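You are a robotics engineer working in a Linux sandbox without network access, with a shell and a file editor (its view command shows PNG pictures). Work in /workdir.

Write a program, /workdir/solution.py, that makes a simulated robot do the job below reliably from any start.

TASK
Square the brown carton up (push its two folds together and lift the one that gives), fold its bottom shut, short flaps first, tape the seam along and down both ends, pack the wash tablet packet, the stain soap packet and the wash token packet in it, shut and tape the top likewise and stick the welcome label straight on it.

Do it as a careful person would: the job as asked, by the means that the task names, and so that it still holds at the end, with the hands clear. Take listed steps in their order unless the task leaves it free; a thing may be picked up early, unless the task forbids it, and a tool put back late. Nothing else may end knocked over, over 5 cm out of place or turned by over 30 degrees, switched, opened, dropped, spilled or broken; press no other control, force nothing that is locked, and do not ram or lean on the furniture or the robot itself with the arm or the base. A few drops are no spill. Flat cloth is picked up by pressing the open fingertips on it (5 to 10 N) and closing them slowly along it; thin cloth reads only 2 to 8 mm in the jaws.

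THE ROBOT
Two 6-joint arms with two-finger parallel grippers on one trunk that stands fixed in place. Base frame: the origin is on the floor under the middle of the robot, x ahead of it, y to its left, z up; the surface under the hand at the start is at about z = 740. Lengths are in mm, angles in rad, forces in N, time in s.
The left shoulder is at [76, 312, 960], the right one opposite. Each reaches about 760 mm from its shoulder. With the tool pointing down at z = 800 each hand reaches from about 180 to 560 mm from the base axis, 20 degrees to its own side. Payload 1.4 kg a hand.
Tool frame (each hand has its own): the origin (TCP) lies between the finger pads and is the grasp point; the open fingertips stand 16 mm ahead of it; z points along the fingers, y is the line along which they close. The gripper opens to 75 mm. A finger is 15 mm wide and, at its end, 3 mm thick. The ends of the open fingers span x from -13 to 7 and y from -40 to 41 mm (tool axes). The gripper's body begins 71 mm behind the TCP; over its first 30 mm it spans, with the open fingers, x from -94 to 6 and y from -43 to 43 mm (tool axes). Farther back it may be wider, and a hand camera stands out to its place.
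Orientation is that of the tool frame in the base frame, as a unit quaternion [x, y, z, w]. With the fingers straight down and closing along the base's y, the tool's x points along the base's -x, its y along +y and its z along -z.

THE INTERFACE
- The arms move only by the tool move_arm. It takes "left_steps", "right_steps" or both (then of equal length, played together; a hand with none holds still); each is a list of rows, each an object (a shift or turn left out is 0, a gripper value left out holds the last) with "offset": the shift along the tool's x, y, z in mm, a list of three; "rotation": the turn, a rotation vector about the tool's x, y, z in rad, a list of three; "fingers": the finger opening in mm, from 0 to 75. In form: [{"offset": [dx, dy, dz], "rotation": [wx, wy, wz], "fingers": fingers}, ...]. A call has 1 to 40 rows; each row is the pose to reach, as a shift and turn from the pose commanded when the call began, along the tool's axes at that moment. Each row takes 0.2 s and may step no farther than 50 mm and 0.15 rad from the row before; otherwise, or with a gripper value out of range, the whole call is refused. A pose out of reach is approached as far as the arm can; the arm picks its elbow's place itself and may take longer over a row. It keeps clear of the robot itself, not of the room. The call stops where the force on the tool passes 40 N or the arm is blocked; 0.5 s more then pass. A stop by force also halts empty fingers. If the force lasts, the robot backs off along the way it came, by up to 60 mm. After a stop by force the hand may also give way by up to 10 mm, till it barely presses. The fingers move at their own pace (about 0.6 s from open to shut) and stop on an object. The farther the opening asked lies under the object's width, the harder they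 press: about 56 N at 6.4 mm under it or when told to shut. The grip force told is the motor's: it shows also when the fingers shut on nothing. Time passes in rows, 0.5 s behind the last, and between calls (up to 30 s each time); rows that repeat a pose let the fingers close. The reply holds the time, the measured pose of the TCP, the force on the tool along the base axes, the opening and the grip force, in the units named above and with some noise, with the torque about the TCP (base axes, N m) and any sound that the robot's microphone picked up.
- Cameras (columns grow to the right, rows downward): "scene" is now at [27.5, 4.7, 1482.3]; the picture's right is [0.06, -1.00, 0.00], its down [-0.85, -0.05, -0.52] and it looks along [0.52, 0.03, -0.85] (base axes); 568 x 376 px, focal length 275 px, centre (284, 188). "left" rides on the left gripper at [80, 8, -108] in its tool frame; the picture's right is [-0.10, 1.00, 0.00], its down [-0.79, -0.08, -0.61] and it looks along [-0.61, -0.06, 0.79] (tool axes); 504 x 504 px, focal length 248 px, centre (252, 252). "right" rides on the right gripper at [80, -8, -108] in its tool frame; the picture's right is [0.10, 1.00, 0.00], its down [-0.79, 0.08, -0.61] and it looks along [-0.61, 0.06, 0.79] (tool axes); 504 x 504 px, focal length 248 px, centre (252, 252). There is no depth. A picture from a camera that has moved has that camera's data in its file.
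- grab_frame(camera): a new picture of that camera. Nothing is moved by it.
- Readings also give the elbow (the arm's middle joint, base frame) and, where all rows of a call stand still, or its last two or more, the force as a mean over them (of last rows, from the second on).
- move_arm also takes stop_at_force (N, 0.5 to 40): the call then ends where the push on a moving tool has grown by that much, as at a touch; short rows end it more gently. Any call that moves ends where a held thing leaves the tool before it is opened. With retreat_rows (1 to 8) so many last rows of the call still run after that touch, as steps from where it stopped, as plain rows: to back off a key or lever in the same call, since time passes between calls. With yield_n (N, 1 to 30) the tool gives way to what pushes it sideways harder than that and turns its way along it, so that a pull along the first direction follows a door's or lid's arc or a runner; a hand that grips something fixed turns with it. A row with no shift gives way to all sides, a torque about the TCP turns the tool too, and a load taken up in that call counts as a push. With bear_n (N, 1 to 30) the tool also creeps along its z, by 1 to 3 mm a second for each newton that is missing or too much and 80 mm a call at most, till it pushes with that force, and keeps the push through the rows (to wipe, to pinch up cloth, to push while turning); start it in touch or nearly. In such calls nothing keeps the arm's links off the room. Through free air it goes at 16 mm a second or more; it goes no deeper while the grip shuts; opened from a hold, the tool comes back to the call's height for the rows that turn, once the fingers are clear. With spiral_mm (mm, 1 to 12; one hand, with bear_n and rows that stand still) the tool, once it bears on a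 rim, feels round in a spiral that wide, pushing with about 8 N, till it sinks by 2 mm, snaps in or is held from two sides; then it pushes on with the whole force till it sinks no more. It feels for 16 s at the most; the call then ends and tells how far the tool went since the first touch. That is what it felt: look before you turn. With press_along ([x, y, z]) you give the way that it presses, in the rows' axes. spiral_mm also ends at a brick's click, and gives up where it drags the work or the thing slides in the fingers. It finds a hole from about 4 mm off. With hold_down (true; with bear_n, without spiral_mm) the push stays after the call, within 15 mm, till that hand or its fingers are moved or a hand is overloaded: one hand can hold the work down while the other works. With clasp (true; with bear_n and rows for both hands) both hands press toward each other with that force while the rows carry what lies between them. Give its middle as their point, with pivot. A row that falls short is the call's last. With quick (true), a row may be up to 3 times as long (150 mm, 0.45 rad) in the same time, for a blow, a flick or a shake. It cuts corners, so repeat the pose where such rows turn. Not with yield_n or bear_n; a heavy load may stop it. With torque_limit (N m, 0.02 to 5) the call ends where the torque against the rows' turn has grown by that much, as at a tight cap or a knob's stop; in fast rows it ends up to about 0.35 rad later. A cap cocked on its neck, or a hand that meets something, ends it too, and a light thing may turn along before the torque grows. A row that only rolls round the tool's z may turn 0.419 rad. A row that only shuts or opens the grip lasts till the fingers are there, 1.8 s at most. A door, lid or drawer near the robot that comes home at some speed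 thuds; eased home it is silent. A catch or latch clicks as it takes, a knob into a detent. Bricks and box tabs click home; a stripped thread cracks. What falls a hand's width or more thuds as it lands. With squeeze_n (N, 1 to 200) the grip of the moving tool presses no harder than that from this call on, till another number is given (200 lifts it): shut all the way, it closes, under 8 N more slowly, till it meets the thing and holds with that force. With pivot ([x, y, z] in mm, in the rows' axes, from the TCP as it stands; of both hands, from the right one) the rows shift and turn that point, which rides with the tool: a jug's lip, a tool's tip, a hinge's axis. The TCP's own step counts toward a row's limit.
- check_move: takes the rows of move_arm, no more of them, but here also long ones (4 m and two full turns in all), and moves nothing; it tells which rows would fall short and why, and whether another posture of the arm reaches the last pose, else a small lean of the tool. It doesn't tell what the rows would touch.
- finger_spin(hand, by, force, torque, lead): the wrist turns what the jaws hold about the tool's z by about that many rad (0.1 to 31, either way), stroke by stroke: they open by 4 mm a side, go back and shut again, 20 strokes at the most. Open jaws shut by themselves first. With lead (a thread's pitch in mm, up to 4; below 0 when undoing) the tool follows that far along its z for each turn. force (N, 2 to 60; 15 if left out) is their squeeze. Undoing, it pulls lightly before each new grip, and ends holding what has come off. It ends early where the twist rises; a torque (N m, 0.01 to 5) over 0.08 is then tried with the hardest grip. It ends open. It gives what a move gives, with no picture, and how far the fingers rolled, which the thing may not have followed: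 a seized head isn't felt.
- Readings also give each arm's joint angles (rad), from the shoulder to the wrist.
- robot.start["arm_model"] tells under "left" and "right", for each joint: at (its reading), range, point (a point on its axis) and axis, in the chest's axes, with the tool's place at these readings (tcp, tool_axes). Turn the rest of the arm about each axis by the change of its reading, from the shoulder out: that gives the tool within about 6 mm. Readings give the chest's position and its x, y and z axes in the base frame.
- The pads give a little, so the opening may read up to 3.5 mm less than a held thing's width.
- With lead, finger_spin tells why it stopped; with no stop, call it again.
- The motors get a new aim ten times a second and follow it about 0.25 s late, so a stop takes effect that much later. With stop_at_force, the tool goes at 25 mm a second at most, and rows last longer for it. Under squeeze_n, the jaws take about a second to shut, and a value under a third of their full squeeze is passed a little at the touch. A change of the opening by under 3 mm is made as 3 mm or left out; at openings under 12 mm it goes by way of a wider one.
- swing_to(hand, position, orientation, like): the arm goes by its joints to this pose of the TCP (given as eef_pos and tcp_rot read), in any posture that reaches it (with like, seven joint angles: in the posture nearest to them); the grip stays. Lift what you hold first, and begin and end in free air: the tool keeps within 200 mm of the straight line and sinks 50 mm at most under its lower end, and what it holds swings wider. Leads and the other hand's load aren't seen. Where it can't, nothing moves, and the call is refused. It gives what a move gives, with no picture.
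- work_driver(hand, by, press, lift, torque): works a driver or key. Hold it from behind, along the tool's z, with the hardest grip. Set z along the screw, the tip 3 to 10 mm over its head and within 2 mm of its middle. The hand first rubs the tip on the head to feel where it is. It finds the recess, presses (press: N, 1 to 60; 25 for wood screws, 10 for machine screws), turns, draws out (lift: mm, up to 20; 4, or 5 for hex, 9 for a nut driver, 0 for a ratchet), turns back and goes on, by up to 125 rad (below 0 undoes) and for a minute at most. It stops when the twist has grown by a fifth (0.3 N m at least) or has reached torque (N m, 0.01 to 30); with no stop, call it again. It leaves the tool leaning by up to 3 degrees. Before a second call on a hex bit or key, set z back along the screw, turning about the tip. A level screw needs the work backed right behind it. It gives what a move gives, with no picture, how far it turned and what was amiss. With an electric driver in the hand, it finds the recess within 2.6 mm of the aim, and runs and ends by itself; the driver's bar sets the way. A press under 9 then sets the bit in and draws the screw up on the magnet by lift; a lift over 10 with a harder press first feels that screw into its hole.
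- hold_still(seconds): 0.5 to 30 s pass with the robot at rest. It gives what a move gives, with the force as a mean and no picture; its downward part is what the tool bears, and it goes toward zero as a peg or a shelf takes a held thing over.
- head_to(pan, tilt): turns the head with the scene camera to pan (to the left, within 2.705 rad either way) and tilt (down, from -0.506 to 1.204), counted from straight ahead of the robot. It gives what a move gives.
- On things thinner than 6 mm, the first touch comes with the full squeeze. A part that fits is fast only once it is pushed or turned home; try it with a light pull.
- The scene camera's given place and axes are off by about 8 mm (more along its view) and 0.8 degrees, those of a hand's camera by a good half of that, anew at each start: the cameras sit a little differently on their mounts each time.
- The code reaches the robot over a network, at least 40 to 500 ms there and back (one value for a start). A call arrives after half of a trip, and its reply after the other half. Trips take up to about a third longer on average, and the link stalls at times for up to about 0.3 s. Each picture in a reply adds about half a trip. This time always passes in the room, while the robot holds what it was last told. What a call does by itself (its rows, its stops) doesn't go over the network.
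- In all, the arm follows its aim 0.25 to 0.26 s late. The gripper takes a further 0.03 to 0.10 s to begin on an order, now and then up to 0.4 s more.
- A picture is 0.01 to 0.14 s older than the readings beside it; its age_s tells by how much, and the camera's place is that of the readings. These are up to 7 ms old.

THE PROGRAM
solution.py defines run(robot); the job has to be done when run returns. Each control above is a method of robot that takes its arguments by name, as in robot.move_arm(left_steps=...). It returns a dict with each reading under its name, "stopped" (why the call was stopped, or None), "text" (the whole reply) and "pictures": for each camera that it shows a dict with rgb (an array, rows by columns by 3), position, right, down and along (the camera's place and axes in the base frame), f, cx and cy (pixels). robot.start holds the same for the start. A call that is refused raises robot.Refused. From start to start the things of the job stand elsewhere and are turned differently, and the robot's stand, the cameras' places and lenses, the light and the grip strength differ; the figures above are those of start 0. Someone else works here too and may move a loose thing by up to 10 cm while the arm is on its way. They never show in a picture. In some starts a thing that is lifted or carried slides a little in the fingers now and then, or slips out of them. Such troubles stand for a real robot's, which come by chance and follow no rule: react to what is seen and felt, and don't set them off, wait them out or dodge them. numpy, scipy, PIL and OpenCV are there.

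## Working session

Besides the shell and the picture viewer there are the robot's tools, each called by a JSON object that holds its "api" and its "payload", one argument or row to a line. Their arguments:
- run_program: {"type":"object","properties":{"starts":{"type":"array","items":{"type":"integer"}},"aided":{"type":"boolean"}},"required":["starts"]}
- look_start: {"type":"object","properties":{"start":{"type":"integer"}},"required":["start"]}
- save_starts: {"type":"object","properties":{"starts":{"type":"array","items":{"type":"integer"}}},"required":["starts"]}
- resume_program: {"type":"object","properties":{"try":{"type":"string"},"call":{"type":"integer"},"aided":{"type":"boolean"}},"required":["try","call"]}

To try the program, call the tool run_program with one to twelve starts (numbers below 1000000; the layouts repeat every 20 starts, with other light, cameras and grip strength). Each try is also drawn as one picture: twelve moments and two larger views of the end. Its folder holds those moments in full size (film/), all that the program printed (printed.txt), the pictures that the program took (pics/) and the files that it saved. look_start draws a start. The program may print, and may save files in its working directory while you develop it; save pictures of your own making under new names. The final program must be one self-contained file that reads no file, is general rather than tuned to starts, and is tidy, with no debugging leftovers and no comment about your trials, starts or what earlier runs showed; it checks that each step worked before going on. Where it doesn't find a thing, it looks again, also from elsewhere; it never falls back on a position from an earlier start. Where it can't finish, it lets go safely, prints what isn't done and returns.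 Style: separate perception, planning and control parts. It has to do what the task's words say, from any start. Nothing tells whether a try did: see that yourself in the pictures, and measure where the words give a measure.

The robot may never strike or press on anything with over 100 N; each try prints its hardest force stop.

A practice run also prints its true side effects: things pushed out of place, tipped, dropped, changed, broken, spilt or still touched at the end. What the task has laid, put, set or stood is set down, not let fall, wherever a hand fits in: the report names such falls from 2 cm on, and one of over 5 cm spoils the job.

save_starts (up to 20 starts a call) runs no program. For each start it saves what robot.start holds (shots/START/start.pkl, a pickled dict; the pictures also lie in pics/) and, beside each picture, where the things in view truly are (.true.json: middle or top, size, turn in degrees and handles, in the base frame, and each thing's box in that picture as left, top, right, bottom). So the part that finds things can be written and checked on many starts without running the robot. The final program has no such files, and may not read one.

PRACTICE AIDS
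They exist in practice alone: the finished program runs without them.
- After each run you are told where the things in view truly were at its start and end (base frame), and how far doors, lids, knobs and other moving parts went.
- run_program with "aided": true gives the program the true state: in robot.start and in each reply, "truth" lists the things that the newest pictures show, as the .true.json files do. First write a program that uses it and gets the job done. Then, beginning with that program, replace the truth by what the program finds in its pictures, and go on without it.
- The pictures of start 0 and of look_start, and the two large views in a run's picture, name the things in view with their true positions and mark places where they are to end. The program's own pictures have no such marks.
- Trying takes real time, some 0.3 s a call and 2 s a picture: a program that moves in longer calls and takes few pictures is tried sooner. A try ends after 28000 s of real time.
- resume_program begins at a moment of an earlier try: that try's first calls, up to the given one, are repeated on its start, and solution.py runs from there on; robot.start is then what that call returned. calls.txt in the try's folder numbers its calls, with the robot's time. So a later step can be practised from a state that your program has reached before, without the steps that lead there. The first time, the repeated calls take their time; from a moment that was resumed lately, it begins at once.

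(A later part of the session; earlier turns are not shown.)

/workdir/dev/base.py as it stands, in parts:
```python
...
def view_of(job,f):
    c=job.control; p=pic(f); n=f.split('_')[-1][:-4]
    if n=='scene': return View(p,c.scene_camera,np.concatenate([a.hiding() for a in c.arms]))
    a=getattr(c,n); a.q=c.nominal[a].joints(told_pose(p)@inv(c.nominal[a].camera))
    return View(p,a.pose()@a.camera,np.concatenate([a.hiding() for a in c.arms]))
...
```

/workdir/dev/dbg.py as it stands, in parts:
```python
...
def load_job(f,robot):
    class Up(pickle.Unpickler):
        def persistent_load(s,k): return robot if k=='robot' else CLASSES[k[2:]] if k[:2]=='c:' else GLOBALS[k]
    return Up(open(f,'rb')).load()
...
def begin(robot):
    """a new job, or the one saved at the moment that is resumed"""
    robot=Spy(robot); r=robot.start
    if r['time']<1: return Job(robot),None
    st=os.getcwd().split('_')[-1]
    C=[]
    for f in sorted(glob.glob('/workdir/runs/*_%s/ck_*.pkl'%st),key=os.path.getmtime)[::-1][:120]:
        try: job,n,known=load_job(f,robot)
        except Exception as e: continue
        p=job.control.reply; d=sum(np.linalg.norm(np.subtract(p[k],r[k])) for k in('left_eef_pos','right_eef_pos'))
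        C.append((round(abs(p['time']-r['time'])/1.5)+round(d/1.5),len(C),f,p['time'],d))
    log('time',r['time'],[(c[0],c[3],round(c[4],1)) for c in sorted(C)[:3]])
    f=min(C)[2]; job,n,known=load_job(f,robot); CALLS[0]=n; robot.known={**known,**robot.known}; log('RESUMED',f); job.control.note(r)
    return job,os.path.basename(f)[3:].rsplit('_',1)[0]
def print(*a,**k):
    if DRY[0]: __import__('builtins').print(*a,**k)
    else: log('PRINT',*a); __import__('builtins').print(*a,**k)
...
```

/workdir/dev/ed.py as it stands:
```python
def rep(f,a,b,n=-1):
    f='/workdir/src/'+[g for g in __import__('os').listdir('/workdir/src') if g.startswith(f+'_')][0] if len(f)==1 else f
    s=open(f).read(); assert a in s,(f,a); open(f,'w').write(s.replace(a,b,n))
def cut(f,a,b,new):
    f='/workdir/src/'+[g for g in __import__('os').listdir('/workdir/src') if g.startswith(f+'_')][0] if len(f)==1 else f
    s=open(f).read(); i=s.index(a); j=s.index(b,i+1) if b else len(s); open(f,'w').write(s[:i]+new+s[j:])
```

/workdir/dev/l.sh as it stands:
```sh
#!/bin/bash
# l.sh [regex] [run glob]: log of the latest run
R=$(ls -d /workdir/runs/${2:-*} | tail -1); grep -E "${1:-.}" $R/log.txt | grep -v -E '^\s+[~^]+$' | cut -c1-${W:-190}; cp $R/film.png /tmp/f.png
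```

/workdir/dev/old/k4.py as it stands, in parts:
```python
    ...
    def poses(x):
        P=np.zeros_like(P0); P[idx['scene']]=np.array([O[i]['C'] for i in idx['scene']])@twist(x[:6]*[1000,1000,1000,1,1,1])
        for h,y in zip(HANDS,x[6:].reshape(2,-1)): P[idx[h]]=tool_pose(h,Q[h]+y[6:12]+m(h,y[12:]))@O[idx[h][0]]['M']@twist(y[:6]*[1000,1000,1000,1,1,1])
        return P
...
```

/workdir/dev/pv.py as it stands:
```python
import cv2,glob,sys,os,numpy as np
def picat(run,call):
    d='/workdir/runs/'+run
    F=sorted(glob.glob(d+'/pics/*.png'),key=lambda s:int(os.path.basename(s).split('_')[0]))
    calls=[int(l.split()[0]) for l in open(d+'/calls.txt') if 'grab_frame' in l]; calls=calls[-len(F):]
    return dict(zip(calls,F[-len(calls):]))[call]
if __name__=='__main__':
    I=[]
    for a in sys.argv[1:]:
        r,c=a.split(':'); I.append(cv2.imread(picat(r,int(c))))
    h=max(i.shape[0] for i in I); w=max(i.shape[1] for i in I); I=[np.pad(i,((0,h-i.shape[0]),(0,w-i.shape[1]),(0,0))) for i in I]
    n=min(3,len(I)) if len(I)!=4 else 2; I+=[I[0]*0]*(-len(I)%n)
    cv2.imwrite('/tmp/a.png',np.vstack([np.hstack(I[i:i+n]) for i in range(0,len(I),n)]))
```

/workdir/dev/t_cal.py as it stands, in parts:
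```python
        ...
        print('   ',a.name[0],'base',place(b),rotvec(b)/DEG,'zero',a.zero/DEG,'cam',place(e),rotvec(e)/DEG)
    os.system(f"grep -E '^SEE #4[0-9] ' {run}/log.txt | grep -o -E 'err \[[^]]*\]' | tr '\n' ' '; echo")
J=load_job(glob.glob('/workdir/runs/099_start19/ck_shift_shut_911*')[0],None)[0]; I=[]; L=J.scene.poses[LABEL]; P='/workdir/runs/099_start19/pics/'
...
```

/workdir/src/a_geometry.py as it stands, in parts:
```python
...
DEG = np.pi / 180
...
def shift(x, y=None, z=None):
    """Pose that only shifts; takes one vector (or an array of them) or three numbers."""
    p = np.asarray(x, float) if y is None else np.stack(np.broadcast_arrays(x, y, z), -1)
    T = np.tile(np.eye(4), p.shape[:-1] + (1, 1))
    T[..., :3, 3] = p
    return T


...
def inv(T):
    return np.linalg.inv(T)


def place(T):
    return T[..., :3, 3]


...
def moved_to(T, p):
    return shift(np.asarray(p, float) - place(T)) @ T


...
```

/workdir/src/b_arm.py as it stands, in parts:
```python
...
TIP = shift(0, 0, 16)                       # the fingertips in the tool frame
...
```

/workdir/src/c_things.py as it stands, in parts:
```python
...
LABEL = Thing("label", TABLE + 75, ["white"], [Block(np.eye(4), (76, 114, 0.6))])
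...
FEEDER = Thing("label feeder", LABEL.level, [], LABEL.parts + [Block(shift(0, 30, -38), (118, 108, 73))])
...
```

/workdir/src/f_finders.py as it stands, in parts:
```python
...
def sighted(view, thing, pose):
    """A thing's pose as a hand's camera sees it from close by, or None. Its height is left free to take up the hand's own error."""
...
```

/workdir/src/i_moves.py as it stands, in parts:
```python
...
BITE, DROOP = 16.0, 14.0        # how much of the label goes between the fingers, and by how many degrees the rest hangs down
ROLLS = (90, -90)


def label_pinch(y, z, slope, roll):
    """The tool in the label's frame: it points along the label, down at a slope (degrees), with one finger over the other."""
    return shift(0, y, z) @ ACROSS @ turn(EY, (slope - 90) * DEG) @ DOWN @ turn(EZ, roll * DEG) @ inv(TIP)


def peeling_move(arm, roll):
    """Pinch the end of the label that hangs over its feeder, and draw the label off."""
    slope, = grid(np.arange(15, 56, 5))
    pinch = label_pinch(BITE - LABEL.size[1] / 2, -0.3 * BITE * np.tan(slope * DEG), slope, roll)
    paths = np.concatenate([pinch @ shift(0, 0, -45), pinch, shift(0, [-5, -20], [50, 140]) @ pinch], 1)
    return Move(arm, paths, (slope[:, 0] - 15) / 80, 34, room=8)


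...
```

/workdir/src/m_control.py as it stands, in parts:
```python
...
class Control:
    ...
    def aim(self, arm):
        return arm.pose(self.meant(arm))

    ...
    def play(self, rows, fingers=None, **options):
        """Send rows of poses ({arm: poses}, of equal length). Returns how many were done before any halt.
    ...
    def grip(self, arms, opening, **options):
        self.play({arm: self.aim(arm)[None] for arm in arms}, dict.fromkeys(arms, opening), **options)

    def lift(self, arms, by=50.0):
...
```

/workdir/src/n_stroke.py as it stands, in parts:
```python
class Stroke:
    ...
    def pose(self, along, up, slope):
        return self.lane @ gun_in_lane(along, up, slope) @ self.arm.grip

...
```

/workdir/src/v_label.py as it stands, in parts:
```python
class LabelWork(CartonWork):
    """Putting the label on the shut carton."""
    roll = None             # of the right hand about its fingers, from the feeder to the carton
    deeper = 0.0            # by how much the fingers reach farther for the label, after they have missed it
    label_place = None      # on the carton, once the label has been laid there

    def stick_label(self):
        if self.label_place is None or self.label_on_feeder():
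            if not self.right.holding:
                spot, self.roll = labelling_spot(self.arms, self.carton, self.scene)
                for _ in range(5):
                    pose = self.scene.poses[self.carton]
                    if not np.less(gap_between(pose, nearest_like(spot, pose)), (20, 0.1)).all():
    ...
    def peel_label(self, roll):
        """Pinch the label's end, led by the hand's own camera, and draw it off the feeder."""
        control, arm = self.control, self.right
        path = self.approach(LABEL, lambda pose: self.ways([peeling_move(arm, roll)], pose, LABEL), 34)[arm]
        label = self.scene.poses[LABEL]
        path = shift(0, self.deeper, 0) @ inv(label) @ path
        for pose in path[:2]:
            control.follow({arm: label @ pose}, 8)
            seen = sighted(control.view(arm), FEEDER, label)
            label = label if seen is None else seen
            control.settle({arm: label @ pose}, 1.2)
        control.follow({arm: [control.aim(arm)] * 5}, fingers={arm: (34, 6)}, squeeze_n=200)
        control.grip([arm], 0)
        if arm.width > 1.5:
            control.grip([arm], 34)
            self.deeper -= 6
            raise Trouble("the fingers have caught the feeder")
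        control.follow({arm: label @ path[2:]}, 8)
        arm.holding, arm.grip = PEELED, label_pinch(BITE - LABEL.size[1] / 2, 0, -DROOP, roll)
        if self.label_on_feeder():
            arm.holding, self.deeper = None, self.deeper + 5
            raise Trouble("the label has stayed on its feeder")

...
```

View /tmp/a.png

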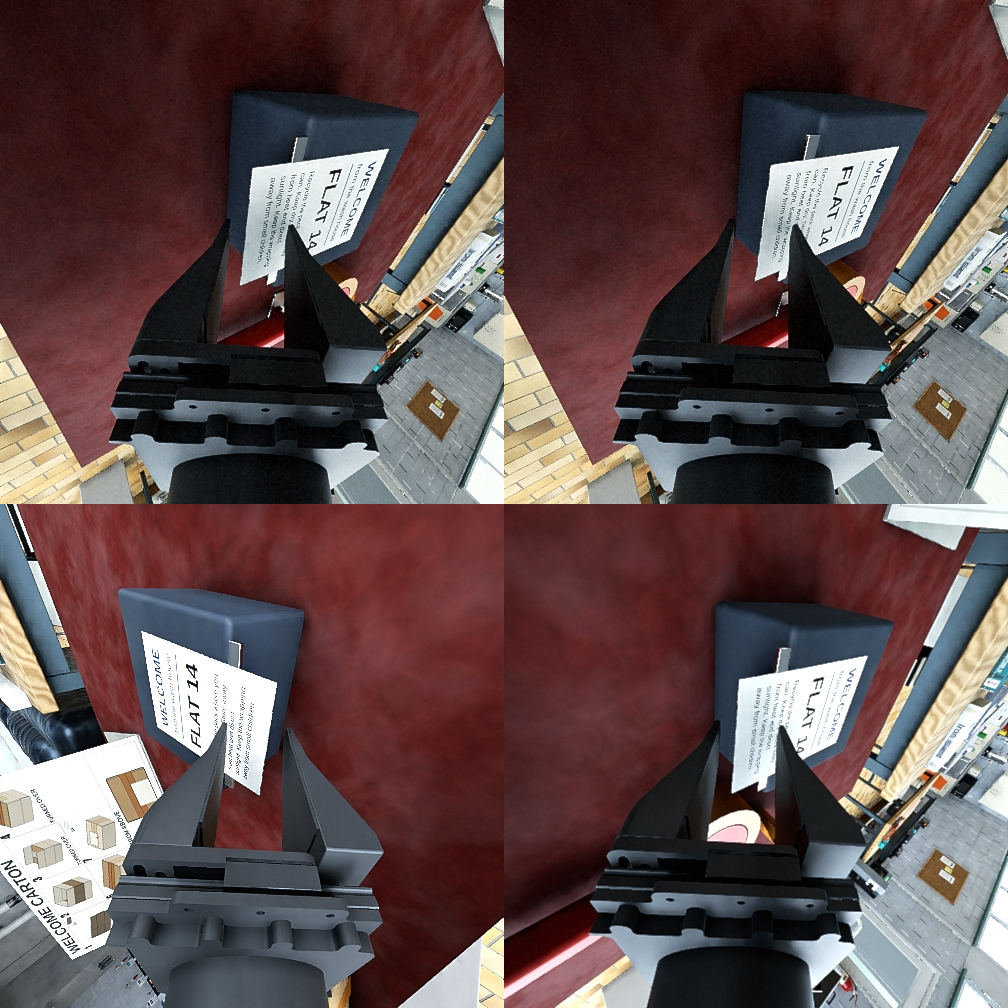

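```bash
cd /workdir/dev; cat > t_pl.py <<'E'
from base import *
from pv import picat
import re
def one(run):
    d='/workdir/runs/'+run
    log=open(d+'/log.txt').read()
    cks=sorted(glob.glob(d+'/ck_*.pkl'),key=lambda f:int(f.rsplit('_',1)[1][:-4]))
    for part in log.split('STEP peel_label')[1:]:
        c=int(re.search(r'SEE #(\d+) label',part).group(1)) if 'label' in part[:400] else None
        calls=[int(l.split()[0]) for l in open(d+'/calls.txt') if 'grab_frame' in l and 'right' in l]
        m=re.findall(r'#(\d+) t\d+ r \[([^\]]*)\] lag \[([^\]]*)\] F \[([^\]]*)\] w ([\d.]+)',part)
        k=next((i for i,x in enumerate(m) if float(x[4])<20),None)
        if k is None: continue
        shut=int(m[k][0]); pc=max(x for x in calls if x<shut)
        f=[f for f in cks if int(f.rsplit('_',1)[1][:-4])<pc][-1]
        job=load_job(f,None)[0]; a=job.right
        v=view_of(job,picat(run,pc)); L=sighted(v,FEEDER,job.scene.poses[LABEL])
        if L is None: print(run,'none'); continue
        tip=np.array(m[k-1][1].split(),float); H=moved_to(a.pose()@TIP,tip)
        rel=inv(L)@H; sl=np.degrees(np.arcsin(-rel[2,2]))
        x,y,z=place(rel); y+=57
        print(run,pc,'slope %.0f bite %.1f z %.1f cross %.1f'%(sl,y,z,y-z*np.tan(sl*DEG)),'| w',[x[4] for x in m[k:k+2]],'F',m[k][3],m[k+1][3])
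for r in sys.argv[1:]:
    try: one(r)
    except Exception as e: print(r,'ERR',repr(e))
E
python3 t_pl.py $(cd ../runs; ls -d 10[567]_start*) 2>&1 | grep -v "^ *#" | cut -c1-150
```

```text
105_start23 ERR ValueError('max() iterable argument is empty')
105_start24 ERR ValueError('max() iterable argument is empty')
105_start39 ERR ValueError('max() iterable argument is empty')
105_start42 ERR ValueError('max() iterable argument is empty')
106_start25 ERR ValueError('max() iterable argument is empty')
106_start26 ERR ValueError('max() iterable argument is empty')
106_start27 ERR ValueError('max() iterable argument is empty')
106_start28 ERR ValueError('max() iterable argument is empty')
106_start29 ERR ValueError('max() iterable argument is empty')
106_start30 ERR ValueError('max() iterable argument is empty')
107_start31 ERR ValueError('max() iterable argument is empty')
107_start32 ERR ValueError('max() iterable argument is empty')
107_start33 ERR ValueError('max() iterable argument is empty')
107_start34 ERR ValueError('max() iterable argument is empty')
107_start35 ERR ValueError('max() iterable argument is empty')
107_start36 ERR ValueError('max() iterable argument is empty')
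107_start45 ERR ValueError('max() iterable argument is empty')
```

```bash
cd /workdir/dev; grep grab_frame ../runs/107_start31/calls.txt | tail -3; cat dbg.py | head -150
```

```text
888 1439.2 s grab_frame
893 1443.8 s grab_frame
904 1457.4 s grab_frame
# ---------------- development aids ----------------
import pickle,glob,sys,os,time
np.set_printoptions(precision=1,suppress=True,linewidth=220)
_LOG=[]; CALLS=[0]; STATE={}; DRY=[False]
def log(*a):
    if DRY[0] and a[0]=='  roll': return
    if not _LOG: _LOG.append(open('log.txt','w') if not DRY[0] else sys.stdout)
    _LOG[0].write(' '.join(str(x) for x in a)+'\n'); _LOG[0].flush()
_play=Control.play
def _logged(s,rows,fingers=None,**o):
    n=len(s.sounds); ok=_play(s,rows,fingers,**o)
    if not DRY[0] or os.environ.get('V'):
      for a in rows:
        log('   #%d t%.0f'%(CALLS[0],s.reply['time']),a.name[0],a.tip().round().astype(int),'lag',(a.tip()-place(rows[a][-1]@TIP)).round().astype(int),'F',np.round(s.reply[a.name+'_ft_force']).astype(int),'w',a.width,'m%.2f'%joint_margin(a.q),*[(k,v) for k,v in s.reply.items() if 'heard' in k or 'sound' in k])
      T,W,fl=carton_from_truth(s.robot.truth,STATE.get('W',2)); STATE['W']=W
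      if T is not None:
        m='      box %s z%.0f tilt%.0f up%.0f W%.0f %s'%(xyy(T),T[2,3],np.degrees(np.arccos(min(1,np.abs(T[2,:3]).max()))),np.degrees(np.arccos(np.clip(T[2,2],-1,1))),W,flaps(fl))
        if m!=STATE.get('m'): log(m)
        STATE['m']=m
    if s.halted: log('   HALT',s.halted,'gap %.0f'%ball_gap(s.left.balls(),s.right.balls()))
    if not DRY[0]:
      for a in rows:
        if a.holding and a.holding is not PEELED:
          P=true_things(s.robot.truth).get(a.holding); t=s.robot.truth.get(NAMES.get(a.holding.name,a.holding.name))
          if t: log('      held err',np.subtract(t['centre'],place(a.pose()@inv(a.grip))),'yaw',t['yaw'],'tilt',t.get('tilt'))
      for k,v in s.robot.truth.items():
        if 'strip' in k or ('tape' in k and 'gun' not in k):
          m='      T %s %s'%(k,{a:b for a,b in v.items() if a not in('name','box')})
          if m!=STATE.get(k): log(m)
          STATE[k]=m
    return ok
Control.play=_logged
def tdict(tr): return {t['name'].replace('brown carton ','').replace('brown ',''):t for t in tr}
class Spy:
    def __init__(s,robot): s._r=robot; s.start=robot.start; s.Refused=robot.Refused; s.truth={}; s.known={}; s.recent={}; s.take(robot.start)
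    def fresh(s): return s.recent
    def take(s,r): s.truth=tdict(r.get('truth',[])); s.known.update(s.truth); s.last=r
    def __getattr__(s,n):
        f=getattr(s._r,n)
        def g(**k):
            r=f(**k); CALLS[0]+=1; s.take(r)
            if n=='grab_frame':
                if getattr(s,'moved',1) and k['camera']=='scene': s.recent={}; s.moved=0
                s.recent.update(s.truth)
            else: s.moved=1
            return r
        return g
def carton_from_truth(t,Wd=90):
    for n,k in(('left wall',0),('right wall',0),('back wall',1)):
        if n in t: Wd=180-t[n]['now'] if k else t[n]['now']; break
    fl={n:v['now'] for n,v in t.items() if 'flap' in n}
    c,s=75*np.cos(np.radians(Wd)),75*np.sin(np.radians(Wd)); K=np.array([[-110-c,s,0],[110-c,s,0],[110+c,-s,0],[-110+c,-s,0]]); a_=[];b_=[]
    for i,w in enumerate(['front','right','back','left']):
        a,b=K[i],K[(i+1)%4]; n=np.cross(EZ,unit(b-a)); m=(a+b)/2+1.5*n; h=46.7 if i%2 else 50.7
        k='carton' if i==0 else w+' wall'
        if k in t: a_.append(m); b_.append(t[k]['centre'])
        for e,en in((1,'top'),(-1,'bottom')):
            k=f'{w} {en} flap'
            if k in t:
                an=np.radians(fl[k]); pv=m+e*h*EZ; a_+=[pv,pv+38.2*(e*EZ*np.cos(an)-n*np.sin(an))]; b_+=[t[k]['pivot'],t[k]['centre']]
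    if len(a_)<4: return None,Wd,fl
    a_=np.array(a_);b_=np.array(b_); R=Rotation.align_vectors(b_-b_.mean(0),a_-a_.mean(0))[0].as_matrix(); T=shift(b_.mean(0)-R@a_.mean(0)); T[:3,:3]=R
    return T,Wd,fl
def true_pose(v): return flat_pose(*v['centre'],v['yaw']*DEG)
class Fake:
    """kinematic stand-in for dry runs"""
    class Refused(Exception): pass
    def __init__(s,start):
        s.A={h:Arm(h) for h in('left','right')}; s.P={h:s.A[h].pose(np.delete(start[h+'_joint angles'],2)) for h in s.A}; s.w={h:start[h+'_width'] for h in s.A}; s.t=0; s.start=start; s.pics=start['pictures']
        s.M={h:inv(s.P[h])@told_pose(s.pics[h]) for h in s.A}
    def reply(s):
        r=dict(time=s.t,stopped=None,text='',pictures={'scene':s.pics['scene']})
        for h in s.A:
            C=s.P[h]@s.M[h]; r['pictures'][h]=dict(s.pics[h],position=place(C),right=C[:3,0],down=C[:3,1],along=C[:3,2])
            r.update({h+'_eef_pos':place(s.P[h]),h+'_tcp_rot':Rotation.from_matrix(s.P[h][:3,:3]).as_quat(),h+'_width':s.w[h],h+'_ft_force':np.zeros(3),h+'_finger_force':0})
        return r
    def move_arm(s,**k):
        for h in s.A:
            rows=k.get(h+'_steps')
            if not rows: continue
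            P=np.array([s.P[h]]+[s.P[h]@shift(r['offset'])@turn(r['rotation'],1.) for r in rows]); d,a=gap_between(P[:-1],P[1:])
            assert d.max()<=50 and a.max()<=.15,(d.max(),a.max())
            m=s.A[h].margin(P[1:])
            if m.min()<-.03: log('   !! margin',h,m.min().round(2),s.A[h].joints(P[1:])[m.argmin()].round(2).tolist(),sys._getframe(5).f_code.co_name,sys._getframe(5).f_lineno)
            s.P[h]=P[-1]; s.w[h]=rows[-1].get('fingers',s.w[h]); n=len(rows)
        s.t+=.2*n+.6; return s.reply()
    def swing_to(s,hand,position,orientation,like):
        s.P[hand]=shift(position); s.P[hand][:3,:3]=Rotation.from_quat(orientation).as_matrix(); return s.reply()
    def grab_frame(s,camera): return s.reply()
    def hold_still(s,seconds): return s.reply()
    def head_to(s,**k): return s.reply()
def shot(st): return pickle.load(open(f'/workdir/shots/{st}/start.pkl','rb'))
NAMES={'label':'welcome label','tape gun':'red tape gun'}
def true_things(t):
    P={}
    for th in PACKETS+[LABEL,GUN]:
        n=NAMES.get(th.name,th.name)
        if n in t: P[th]=true_pose(t[n])
    if 'leaflet' in t: P[LEAFLET]=moved_to(true_pose(t['leaflet'])@turn(EZ,np.pi/2),carry(true_pose(t['leaflet']),[0,-97,-133]))
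    return P
def perr(a,b,per=2*np.pi): return np.r_[(place(a)-place(b))[:2],wrap(yaw_of(a)-yaw_of(b),per)/DEG]
def xyy(T): return np.r_[place(T)[:2],yaw_of(T)/DEG].round().astype(int)
def flaps(fl): return ' '.join('%s=%.0f'%(''.join(w[0] for w in n.split()[:2]).upper(),a) for n,a in sorted(fl.items()) if abs(a)>1.5)
_update=Eyes.update; _find=find
def find(*a,**k):
    r=_find(*a,**k); STATE['mark']=r[2] if r else 0; return r
def _upd(s,thing,views):
    ok=_update(s,thing,views); t=s.control.robot.fresh(); P=s.scene.poses.get(thing); out=['SEE #%d'%CALLS[0],thing.name,'%.2f'%STATE['mark'],xyy(P) if ok else 'LOST']
    if thing is s.carton:
        out.append((thing.shape/DEG).round().astype(int)); T,W,fl=carton_from_truth(t,thing.shape[0]/DEG)
        if T is not None: out+=['err',perr(P,T,np.pi) if ok else xyy(T),'z%.0f'%T[2,3],'W%.0f'%W,flaps(fl)]
    elif thing in true_things(t) and ok: out+=['err',perr(P,true_things(t)[thing],thing.period)]
    log(*out); return ok
Eyes.update=_upd
GLOBALS=dict(TABLETS=TABLETS,SOAP=SOAP,TOKENS=TOKENS,LEAFLET=LEAFLET,LABEL=LABEL,GUN=GUN,PEELED=PEELED); CLASSES={k:v for k,v in globals().items() if isinstance(v,type)}
class Pk(pickle.Pickler):
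    def persistent_id(s,o):
        if isinstance(o,Spy): return 'robot'
        if isinstance(o,type) and CLASSES.get(o.__name__) is o: return 'c:'+o.__name__
        for k,v in GLOBALS.items():
            if o is v: return k
def load_job(f,robot):
    class Up(pickle.Unpickler):
        def persistent_load(s,k): return robot if k=='robot' else CLASSES[k[2:]] if k[:2]=='c:' else GLOBALS[k]
    return Up(open(f,'rb')).load()
def save_job(job,name):
    if DRY[0]: return
    job.control.reply={k:v for k,v in job.control.reply.items() if k not in('pictures','arm_model')}
    Pk(open('ck_%s_%d.pkl'%(name,CALLS[0]),'wb')).dump((job,CALLS[0],job.control.robot.known)); log('CK',name,CALLS[0])
def begin(robot):
    """a new job, or the one saved at the moment that is resumed"""
    robot=Spy(robot); r=robot.start
    if r['time']<1: return Job(robot),None
    st=os.getcwd().split('_')[-1]
    C=[]
    for f in sorted(glob.glob('/workdir/runs/*_%s/ck_*.pkl'%st),key=os.path.getmtime)[::-1][:120]:
        try: job,n,known=load_job(f,robot)
        except Exception as e: continue
        p=job.control.reply; d=sum(np.linalg.norm(np.subtract(p[k],r[k])) for k in('left_eef_pos','right_eef_pos'))
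        C.append((round(abs(p['time']-r['time'])/1.5)+round(d/1.5),len(C),f,p['time'],d))
    log('time',r['time'],[(c[0],c[3],round(c[4],1)) for c in sorted(C)[:3]])
    f=min(C)[2]; job,n,known=load_job(f,robot); CALLS[0]=n; robot.known={**known,**robot.known}; log('RESUMED',f); job.control.note(r)
    return job,os.path.basename(f)[3:].rsplit('_',1)[0]
def print(*a,**k):
    if DRY[0]: __import__('builtins').print(*a,**k)
    else: log('PRINT',*a); __import__('builtins').print(*a,**k)
def _stepped(name,ck):
    f=getattr(Job,name)
    def g(s,*a):
        if not DRY[0]: log('STEP',name,*[getattr(x,'name','') for x in a])
```

```bash
cd /workdir/dev; sed -n 150,220p dbg.py; sed -i "s/ if 'grab_frame' in l and 'right' in l\]/ if 'grab_frame' in l]/" t_pl.py; python3 t_pl.py $(cd ../runs; ls -d 10[567]_start*) 2>&1 | grep -v "^ *#" | cut -c1-150
```

```text
        if not DRY[0]: log('STEP',name,*[getattr(x,'name','') for x in a])
        r=f(s,*a)
        if ck: checkpoint(s,name)
        return r
    setattr(Job,name,g)
def checkpoint(job,name):
    if not DRY[0]: job.control.note(job.control.robot.hold_still(seconds=.5)); v=job.eyes.views; job.eyes.views=[]; save_job(job,name); job.eyes.views=v
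for n in 'slide_flat true_up fold_short_flaps fold_long_flap fetch_gun turn_by_flap shift_shut peel_label'.split(): _stepped(n,1)
for n in 'lift_fold tip_up clasp park drag_packet carry_low hold_flaps_down lay_strip put_back lower_in lay_label smooth_label recover'.split(): _stepped(n,0)
_gg=Eyes.gauge_grip
def _g(s,arm):
    g=arm.grip; _gg(s,arm); e=inv(g)@arm.grip
    if not DRY[0]: log('GRIP',place(e),'%.1f'%(rotvec(e)[1]/DEG),'tilt %.1f'%(np.arccos((arm.pose()@inv(arm.grip))[2,2])/DEG),'true',s.control.robot.recent.get('red tape gun',{}).get('tilt'))
Eyes.gauge_grip=_g
_ts=Eyes.tell_stance
def _t2(s):
    _ts(s)
    if not DRY[0]:
        T=carton_from_truth(s.control.robot.fresh())[0]; log('STANCE',s.carton.stance,xyy(s.scene.poses[s.carton]),T is not None and (place(T),T[2,2].round(2)))
Eyes.tell_stance=_t2
_roll=Stroke.roll
def _r(s,along,up,slope,push=(0,0),**k):
    n=len(s.control.sounds)
    try: _roll(s,along,up,slope,push,**k)
    finally: log('  roll',s.at(),np.round((along,up,slope)),push,s.control.sounds[n:])
Stroke.roll=_r
_T=Trouble.__init__
def _ti(s,*a):
    import traceback
    _T(s,*a)
    if not DRY[0] or os.environ.get('V'): log('RAISE',*a,' < '.join('%s:%d'%(f.name,f.lineno) for f in traceback.extract_stack()[-2::-1] if f.name not in('g','_logged','_upd','_r'))[:150])
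Trouble.__init__=_ti
STOP=[None]; AFTER={}
def run(robot):
    job,done=begin(robot); steps=job.steps(); job.eyes.views=[]
    job.n=getattr(job,'n',0)
    while job.n<len(steps):
        name=steps[job.n][0]; log('==== STEP',name,'#%d'%CALLS[0]); t0=time.process_time()
        def step(f=steps[job.n][1]):
            try: f()
            except Trouble: raise
            except Exception as e:
                import traceback; log('FAIL',name,''.join(traceback.format_exception(e)[-6:])); raise
        try:
            if not job.attempt(name,step): break
            if name in AFTER: AFTER[name](job)
        except Exception as e:
            import traceback; log('FAIL',name,''.join(traceback.format_exception(e)[-6:])); return
        job.n+=1; checkpoint(job,'%d-%s'%(job.n,name.split()[0])); log('   cpu %.0f'%(time.process_time()-t0))
        if job.n==STOP[0]: return
    job.withdraw(); print('Not done: '+steps[job.n][0] if job.n<len(steps) else 'Done.')
    job.control.view(); log('FINAL',{k:(v['centre'],v.get('yaw')) for k,v in job.control.robot.truth.items() if 'label' in k or 'packet' in k or 'gun' in k or k=='carton'})
105_start23 829 slope 50 bite 17.7 z -5.4 cross 24.1 | w ['5.9', '6.7'] F 0 0 0 -4  1  5
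105_start24 823 slope 25 bite 16.7 z -2.0 cross 17.7 | w ['6.1', '0.3'] F -1  1  0 -5  2  4
105_start39 761 slope 20 bite 17.7 z -1.4 cross 18.2 | w ['5.9', '0.4'] F 0 0 1 -1  0  1
105_start42 877 slope 30 bite 17.6 z -1.0 cross 18.2 | w ['6.0', '0.2'] F  1 -1  0  0  0 -1
106_start25 914 slope 50 bite 14.2 z -7.4 cross 23.1 | w ['5.8', '5.8'] F -1  0  2 -1  0  1
106_start25 none
106_start26 784 slope 25 bite 17.1 z -0.9 cross 17.5 | w ['6.0', '0.3'] F -1  0  1 2 0 2
106_start27 744 slope 20 bite 17.0 z -2.2 cross 17.8 | w ['6.5', '0.4'] F -1  1  1 -1  1  1
106_start28 795 slope 20 bite 16.5 z -1.5 cross 17.0 | w ['6.0', '0.2'] F 0 0 0 0 0 2
106_start29 764 slope 20 bite 16.9 z -2.6 cross 17.9 | w ['6.0', '0.2'] F  0 -1  1 -1  0  0
106_start30 834 slope 24 bite 15.9 z -3.0 cross 17.3 | w ['7.0', '0.3'] F -3  0  3 -2 -2  1
107_start31 822 slope 55 bite 16.4 z -7.4 cross 26.8 | w ['8.8', '8.6'] F -12  -4  13 -12  -3  13
107_start31 845 slope 55 bite 10.0 z -8.4 cross 21.8 | w ['8.6', '8.3'] F -9 -2 10 -9 -2 11
107_start31 868 slope 55 bite 4.6 z -6.6 cross 13.9 | w ['6.3', '0.0'] F 0 0 0 -1  0  0
107_start31 893 slope 55 bite 9.9 z -6.5 cross 19.0 | w ['7.4', '5.8'] F -2  0  2 -10  -3   8
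107_start32 931 slope 25 bite 17.0 z -0.7 cross 17.3 | w ['6.9', '0.1'] F -1  0  1 -4  0  3
107_start33 770 slope 20 bite 16.2 z -2.1 cross 17.0 | w ['6.1', '0.4'] F -1  1  0 -3  0  1
107_start34 934 slope 25 bite 17.3 z -3.0 cross 18.7 | w ['6.5', '0.4'] F -3  1  2 -1  0  0
107_start35 830 slope 35 bite 14.5 z -3.0 cross 16.6 | w ['6.1', '6.1'] F  0 -1  1 -3  0  2
107_start36 803 slope 50 bite 14.4 z -5.9 cross 21.5 | w ['6.2', '5.9'] F -10   2   8 -8  2 10
107_start36 827 slope 50 bite 10.2 z -6.2 cross 17.6 | w ['4.3', '5.0'] F -5  2  5 -10   4  12
107_start36 849 slope 51 bite 3.8 z -5.8 cross 10.8 | w ['5.9', '0.0'] F  0  0 -1 0 1 0
107_start36 909 slope 51 bite 9.0 z -6.0 cross 16.4 | w ['6.5', '0.0'] F 0 0 0  1  0 -1
107_start45 826 slope 50 bite 15.8 z -5.9 cross 23.0 | w ['5.3', '7.3'] F  0 -1 -1 -10  -1  12
107_start45 884 slope 51 bite 12.5 z -4.8 cross 18.4 | w ['7.0', '7.0'] F -7 -1  6 -6 -1  7
107_start45 908 slope 51 bite 5.4 z -4.6 cross 11.0 | w ['5.9', '3.1'] F  1 -1  0 -4 -2  6
107_start45 930 slope 51 bite -1.5 z -4.9 cross 4.6 | w ['6.4', '0.0'] F  0  0 -1  1  1 -1
```

```bash
cd /workdir/dev; python3 - <<'E'
from ed import *
rep('i','''    pinch = label_pinch(BITE - LABEL.size[1] / 2, -0.3 * BITE * np.tan(slope * DEG), slope, roll)
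''','''    pinch = label_pinch(BITE - LABEL.size[1] / 2, (slope - 35) / 15, slope, roll)       # steep fingers must not press on the feeder's edge
''')
rep('i','''(slope[:, 0] - 15) / 80, 34, room=8)''','''(slope[:, 0] - 15) / 80, LABEL_OPENING, room=8)''')
rep('i','''ROLLS = (90, -90)
''','''ROLLS, LABEL_OPENING = (90, -90), 40.0
''')
rep('v','''    deeper = 0.0            # by how much the fingers reach farther for the label, after they have missed it
''','''    amend = np.eye(4)       # of the pinch, after the fingers have missed the label or caught its feeder
''')
rep('v','pose, LABEL), 34)[arm]','pose, LABEL), LABEL_OPENING)[arm]')
rep('v','path = shift(0, self.deeper, 0) @ inv(label) @ path','path = self.amend @ inv(label) @ path')
rep('v','''fingers={arm: (34, 6)}, squeeze_n=200)
        control.grip([arm], 0)
        if arm.width > 1.5:
            control.grip([arm], 34)
            self.deeper -= 6
''','''fingers={arm: (LABEL_OPENING, 6)}, squeeze_n=200)
        control.grip([arm], 0)
        if arm.width > 1.5:
            control.grip([arm], LABEL_OPENING)
            self.amend = shift(0, -3, 3) @ self.amend
''')
rep('v','arm.holding, self.deeper = None, self.deeper + 5','arm.holding, self.amend = None, shift(0, 4, 0) @ self.amend')
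rep('m','''        self.play({arm: self.aim(arm)[None] for arm in arms}, dict.fromkeys(arms, opening), **options)
''','''        """Open or shut the jaws, and again if the robot halts them on the way."""
        for _ in range(3):
            self.play({arm: self.aim(arm)[None] for arm in arms}, dict.fromkeys(arms, opening), **options)
            if "left the tool" not in (self.halted or ""):
                break
''')
E
grep -n "\.grip(" ../src/*.py; W=170 ./l.sh "." 107_start35 | sed -n '/STEP peel_label/,$p' | grep -v "box \[" | head -22;  W=200 ./l.sh "." 107_start37 | sed -n '/==== STEP stand/,$p' | head -70
```

```text
../src/r_job.py:54:        control.grip([arm], 0, squeeze_n=thing.squeeze)
../src/r_job.py:56:            control.grip([arm], OPEN)
../src/r_job.py:73:        control.grip([arm], opening)
../src/s_carton.py:182:        control.grip([arm], 20)
../src/s_carton.py:184:        control.grip([arm], 0, squeeze_n=200)
../src/s_carton.py:186:        control.grip([arm], 50)
../src/s_carton.py:221:        control.grip([arm], 0, squeeze_n=200)
../src/s_carton.py:224:        control.grip([arm], 50)
../src/s_carton.py:262:            control.grip(self.arms, 0, squeeze_n=200)
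../src/s_carton.py:265:            control.grip(self.arms, 50)
../src/s_carton.py:306:            control.grip(self.arms, opening)
../src/t_packets.py:49:            control.grip([arm], 0)
../src/v_label.py:34:        control.grip([arm], 0)
../src/v_label.py:36:            control.grip([arm], LABEL_OPENING)
STEP peel_label 
   #822 t1449 r [ 449 -387  839] lag [0 2 2] F [0 0 1] w 33.9 m0.34
SEE #824 label 1.91 [ 530 -391  -90] err [-10.1  -5.9  -0.1]
   #825 t1451 r [ 450 -389  838] lag [-2  2  1] F [0 0 1] w 33.9 m0.35
   #827 t1452 r [ 455 -388  835] lag [-2  0 -1] F [-1  0  1] w 33.9 m0.36
   #828 t1454 r [ 456 -390  836] lag [-2  0  0] F [-2  2 -2] w 33.9 m0.36
   #829 t1456 r [ 492 -390  810] lag [-1  0  0] F [-2  1  2] w 33.9 m0.37
   #831 t1457 r [ 492 -386  810] lag [-1 -1  0] F [-1  0  1] w 33.9 m0.37
   #832 t1458 r [ 492 -387  810] lag [-2  0  0] F [-2  1 -1] w 33.9 m0.37
   #833 t1459 r [ 496 -388  814] lag [2 0 4] F [ 0 -1  1] w 6.1 m0.37
   HALT stopped in row 1 (right hand): the held thing left the tool; the commanded pose is now the measured one gap 90
   #834 t1460 r [ 496 -387  814] lag [2 0 4] F [-3  0  2] w 6.1 m0.37
   #835 t1461 r [ 500 -388  823] lag [ 5  0 13] F [-8  1  6] w 0.3 m0.37
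   #836 t1466 r [ 473 -388  945] lag [ 0  0 -4] F [ 0 -1 -1] w 0.3 m0.36
   #837 t1469 r [ 385 -433 1100] lag [ 1  0 -3] F [-1  0 -2] w 0.3 m0.53
   #838 t1473 l [ 390  417 1111] lag [ 7 -3 -4] F [-1  1 -2] w 0.0 m0.52
CK peel_label 840
STEP lay_label 
   #841 t1479 r [394 110 950] lag [-1 -2  3] F [-1 -2  0] w 0.3 m0.56
SEE #843 carton 1.57 [ 411   86 -163] [87 84 92 84 88] err [-7.8 -1.5 -1.2] z792 W87 BT=90 FB=90 FT=90 LT=94
   #844 t1482 r [391 117 946] lag [ 0 -2  0] F [ 0 -1 -1] w 0.3 m0.53
   #845 t1483 r [392 117 948] lag [0 0 1] F [ 1  0 -1] w 0.3 m0.53
==== STEP stand the carton up #280
   #282 t435 r [ 374 -426 1106] lag [-1  0 -2] F [-2  1 -3] w 0.0 m0.50
   #283 t438 l [ 389  427 1104] lag [-2  1 -1] F [-3 -1 -3] w 0.0 m0.53
      box [388   4 -98] z817 tilt0 up90 W78 
SEE #284 wash token packet 2.00 [397 396 146] err [-11.8   0.7  -4.9]
STEP park wash token packet
STEP park stain soap packet
STEP park wash tablet packet
STEP tip_up
   #285 t443 r [236 -13 907] lag [-1  1  2] F [ 0 -1  3] w 44.5 m0.31
      box [388   3 -98] z817 tilt0 up90 W78 
SEE #287 carton 1.79 [381   5 -97] [78  0  0  0  0] err [-7.1  1.8  0.8] z817 W78 
   #288 t446 r [236 -16 905] lag [-1  1  0] F [-1  0  1] w 44.5 m0.29
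   #289 t446 r [236 -18 904] lag [-1  1 -1] F [ 0  1 -1] w 44.5 m0.28
   #290 t448 r [273   8 886] lag [ 0 -2 -1] F [-1 -1  1] w 44.5 m0.37
   #291 t449 r [273   9 887] lag [ 0 -2 -1] F [-1 -1  0] w 44.5 m0.38
   #292 t450 r [273  10 887] lag [-1 -1 -1] F [-1 -1  1] w 20.5 m0.38
   #293 t455 r [378  -5 981] lag [-2 -1 -5] F [0 0 0] w 20.5 m0.67
      box [441  -4 -98] z863 tilt26 up116 W78 
   #294 t456 r [379  -5 982] lag [-1 -1 -5] F [0 0 0] w 2.6 m0.67
      box [440  -4 -98] z866 tilt28 up118 W77 BB=-2
   #295 t462 r [389 -57 970] lag [ 0  0 -1] F [-4 -1 -2] w 2.6 m0.51
      box [322 -50 -90] z866 tilt2 up178 W76 BB=-2
   #296 t463 r [390 -57 972] lag [1 1 0] F [0 0 1] w 49.6 m0.50
      box [322 -51 -91] z864 tilt2 up178 W76 
   #297 t464 r [ 390  -58 1027] lag [ 1 -1  0] F [-2 -1 -2] w 49.6 m0.29
   #298 t467 l [ 309  301 1011] lag [2 0 0] F [1 2 2] w 0.0 m0.29
   #299 t469 r [ 292 -304 1013] lag [ 1 -2 -1] F [1 0 1] w 49.6 m0.21
SEE #303 carton 0.00 LOST [70  0  0  0  0] err [322 -51 -91] z864 W76 
   #304 t476 r [ 374 -426 1105] lag [-2  0 -2] F [-2  1 -2] w 49.6 m0.51
   #305 t478 l [ 388  425 1103] lag [-2  0 -1] F [-3  0 -4] w 0.0 m0.53
      box [322 -52 -91] z864 tilt2 up178 W76 
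SEE #306 carton 1.46 [332 -37 -90] [72  0  0 -7  0] err [ 9.7 14.7  0.8] z864 W76 
RAISE the carton did not stand up stand_up:2321 < step:3050 < attempt:2808 < run:3055 < <module>:74 < _run_code:88 < _run_module_as_main:203
PRINT Trouble (stand the carton up): the carton did not stand up.
STEP recover
   #307 t482 r [ 293 -302 1015] lag [3 0 1] F [0 0 2] w 49.6 m0.22
   #308 t484 l [ 307  303 1011] lag [0 2 0] F [1 0 1] w 0.0 m0.28
      box [322 -51 -91] z864 tilt2 up178 W76 
SEE #311 carton 0.00 LOST [72  0  0 -7  0] err [322 -51 -91] z864 W76 
   #312 t489 r [ 373 -425 1106] lag [-2  1 -1] F [-1  0  1] w 49.6 m0.50
   #313 t491 l [ 389  424 1103] lag [-2 -2 -1] F [1 1 2] w 0.0 m0.53
      box [322 -52 -91] z864 tilt2 up178 W76 
SEE #314 carton 1.49 [332 -36 -90] [72  0  0 -8  0] err [ 9.4 15.4  0.8] z864 W76 
STEP tip_up
   #316 t498 l [198 -11 909] lag [ 2 -1  1] F [0 0 3] w 44.5 m0.43
      box [249 -52 -90] z855 tilt30 up150 W76 FB=-2
SEE #318 carton 0.00 LOST [72  0  0 -8  0] err [249 -52 -90] z855 W76 FB=-2
   #319 t502 r [ 292 -302 1015] lag [1 0 1] F [2 0 2] w 49.6 m0.21
      box [249 -52 -90] z855 tilt30 up150 W76 
   #320 t505 l [ 306  302 1009] lag [ 0  1 -2] F [ 0 -1 -1] w 44.5 m0.29
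      box [316 183 -66] z864 tilt4 up176 W78 
SEE #323 carton 0.00 LOST [72  0  0 -8  0] err [316 183 -66] z864 W78 
   #324 t510 r [ 373 -427 1105] lag [-2  0 -2] F [-2  1 -3] w 49.6 m0.50
   #325 t512 l [ 389  425 1103] lag [-1  0 -2] F [-3 -1 -3] w 44.5 m0.53
SEE #326 carton 1.41 [ 391  219 -165] [72  0  0 -8  0] err [74.6 36.3 80.8] z864 W78 
RAISE the left hand has no posture for the step path:1089 < ways:2059 < plan:2332 < approach:2139 < tip_up:2334 < stand_up:2313 < step:3050 < attempt:2808 < run:3055 < <module>:74 < _run_code:88 < _
PRINT Trouble (stand the carton up): the left hand has no posture for the step.
STEP recover
   #327 t516 r [ 294 -302 1014] lag [3 0 0] F [2 0 2] w 49.6 m0.22
   #328 t518 l [ 308  302 1012] lag [1 1 1] F [3 1 2] w 44.5 m0.28
SEE #331 carton 0.00 LOST [72  0  0 -8  0] err [316 183 -66] z864 W78 
   #332 t523 r [ 374 -427 1108] lag [-1  0  1] F [-2  1 -4] w 49.6 m0.50
   #333 t525 l [ 389  425 1102] lag [-2  0 -2] F [-3  0 -4] w 44.5 m0.53
SEE #334 carton 1.42 [ 391  219 -165] [71  0 -1 -9  1] err [74.6 36.4 80.9] z864 W78 
STEP tip_up
RAISE the left hand has no posture for the step path:1089 < ways:2059 < plan:2332 < approach:2139 < tip_up:2334 < stand_up:2313 < step:3050 < attempt:2808 < run:3055 < <module>:74 < _run_code:88 < _
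PRINT Trouble (stand the carton up): the left hand has no posture for the step.
STEP recover
   #336 t529 r [ 293 -302 1014] lag [3 0 0] F [1 0 2] w 49.6 m0.22
```

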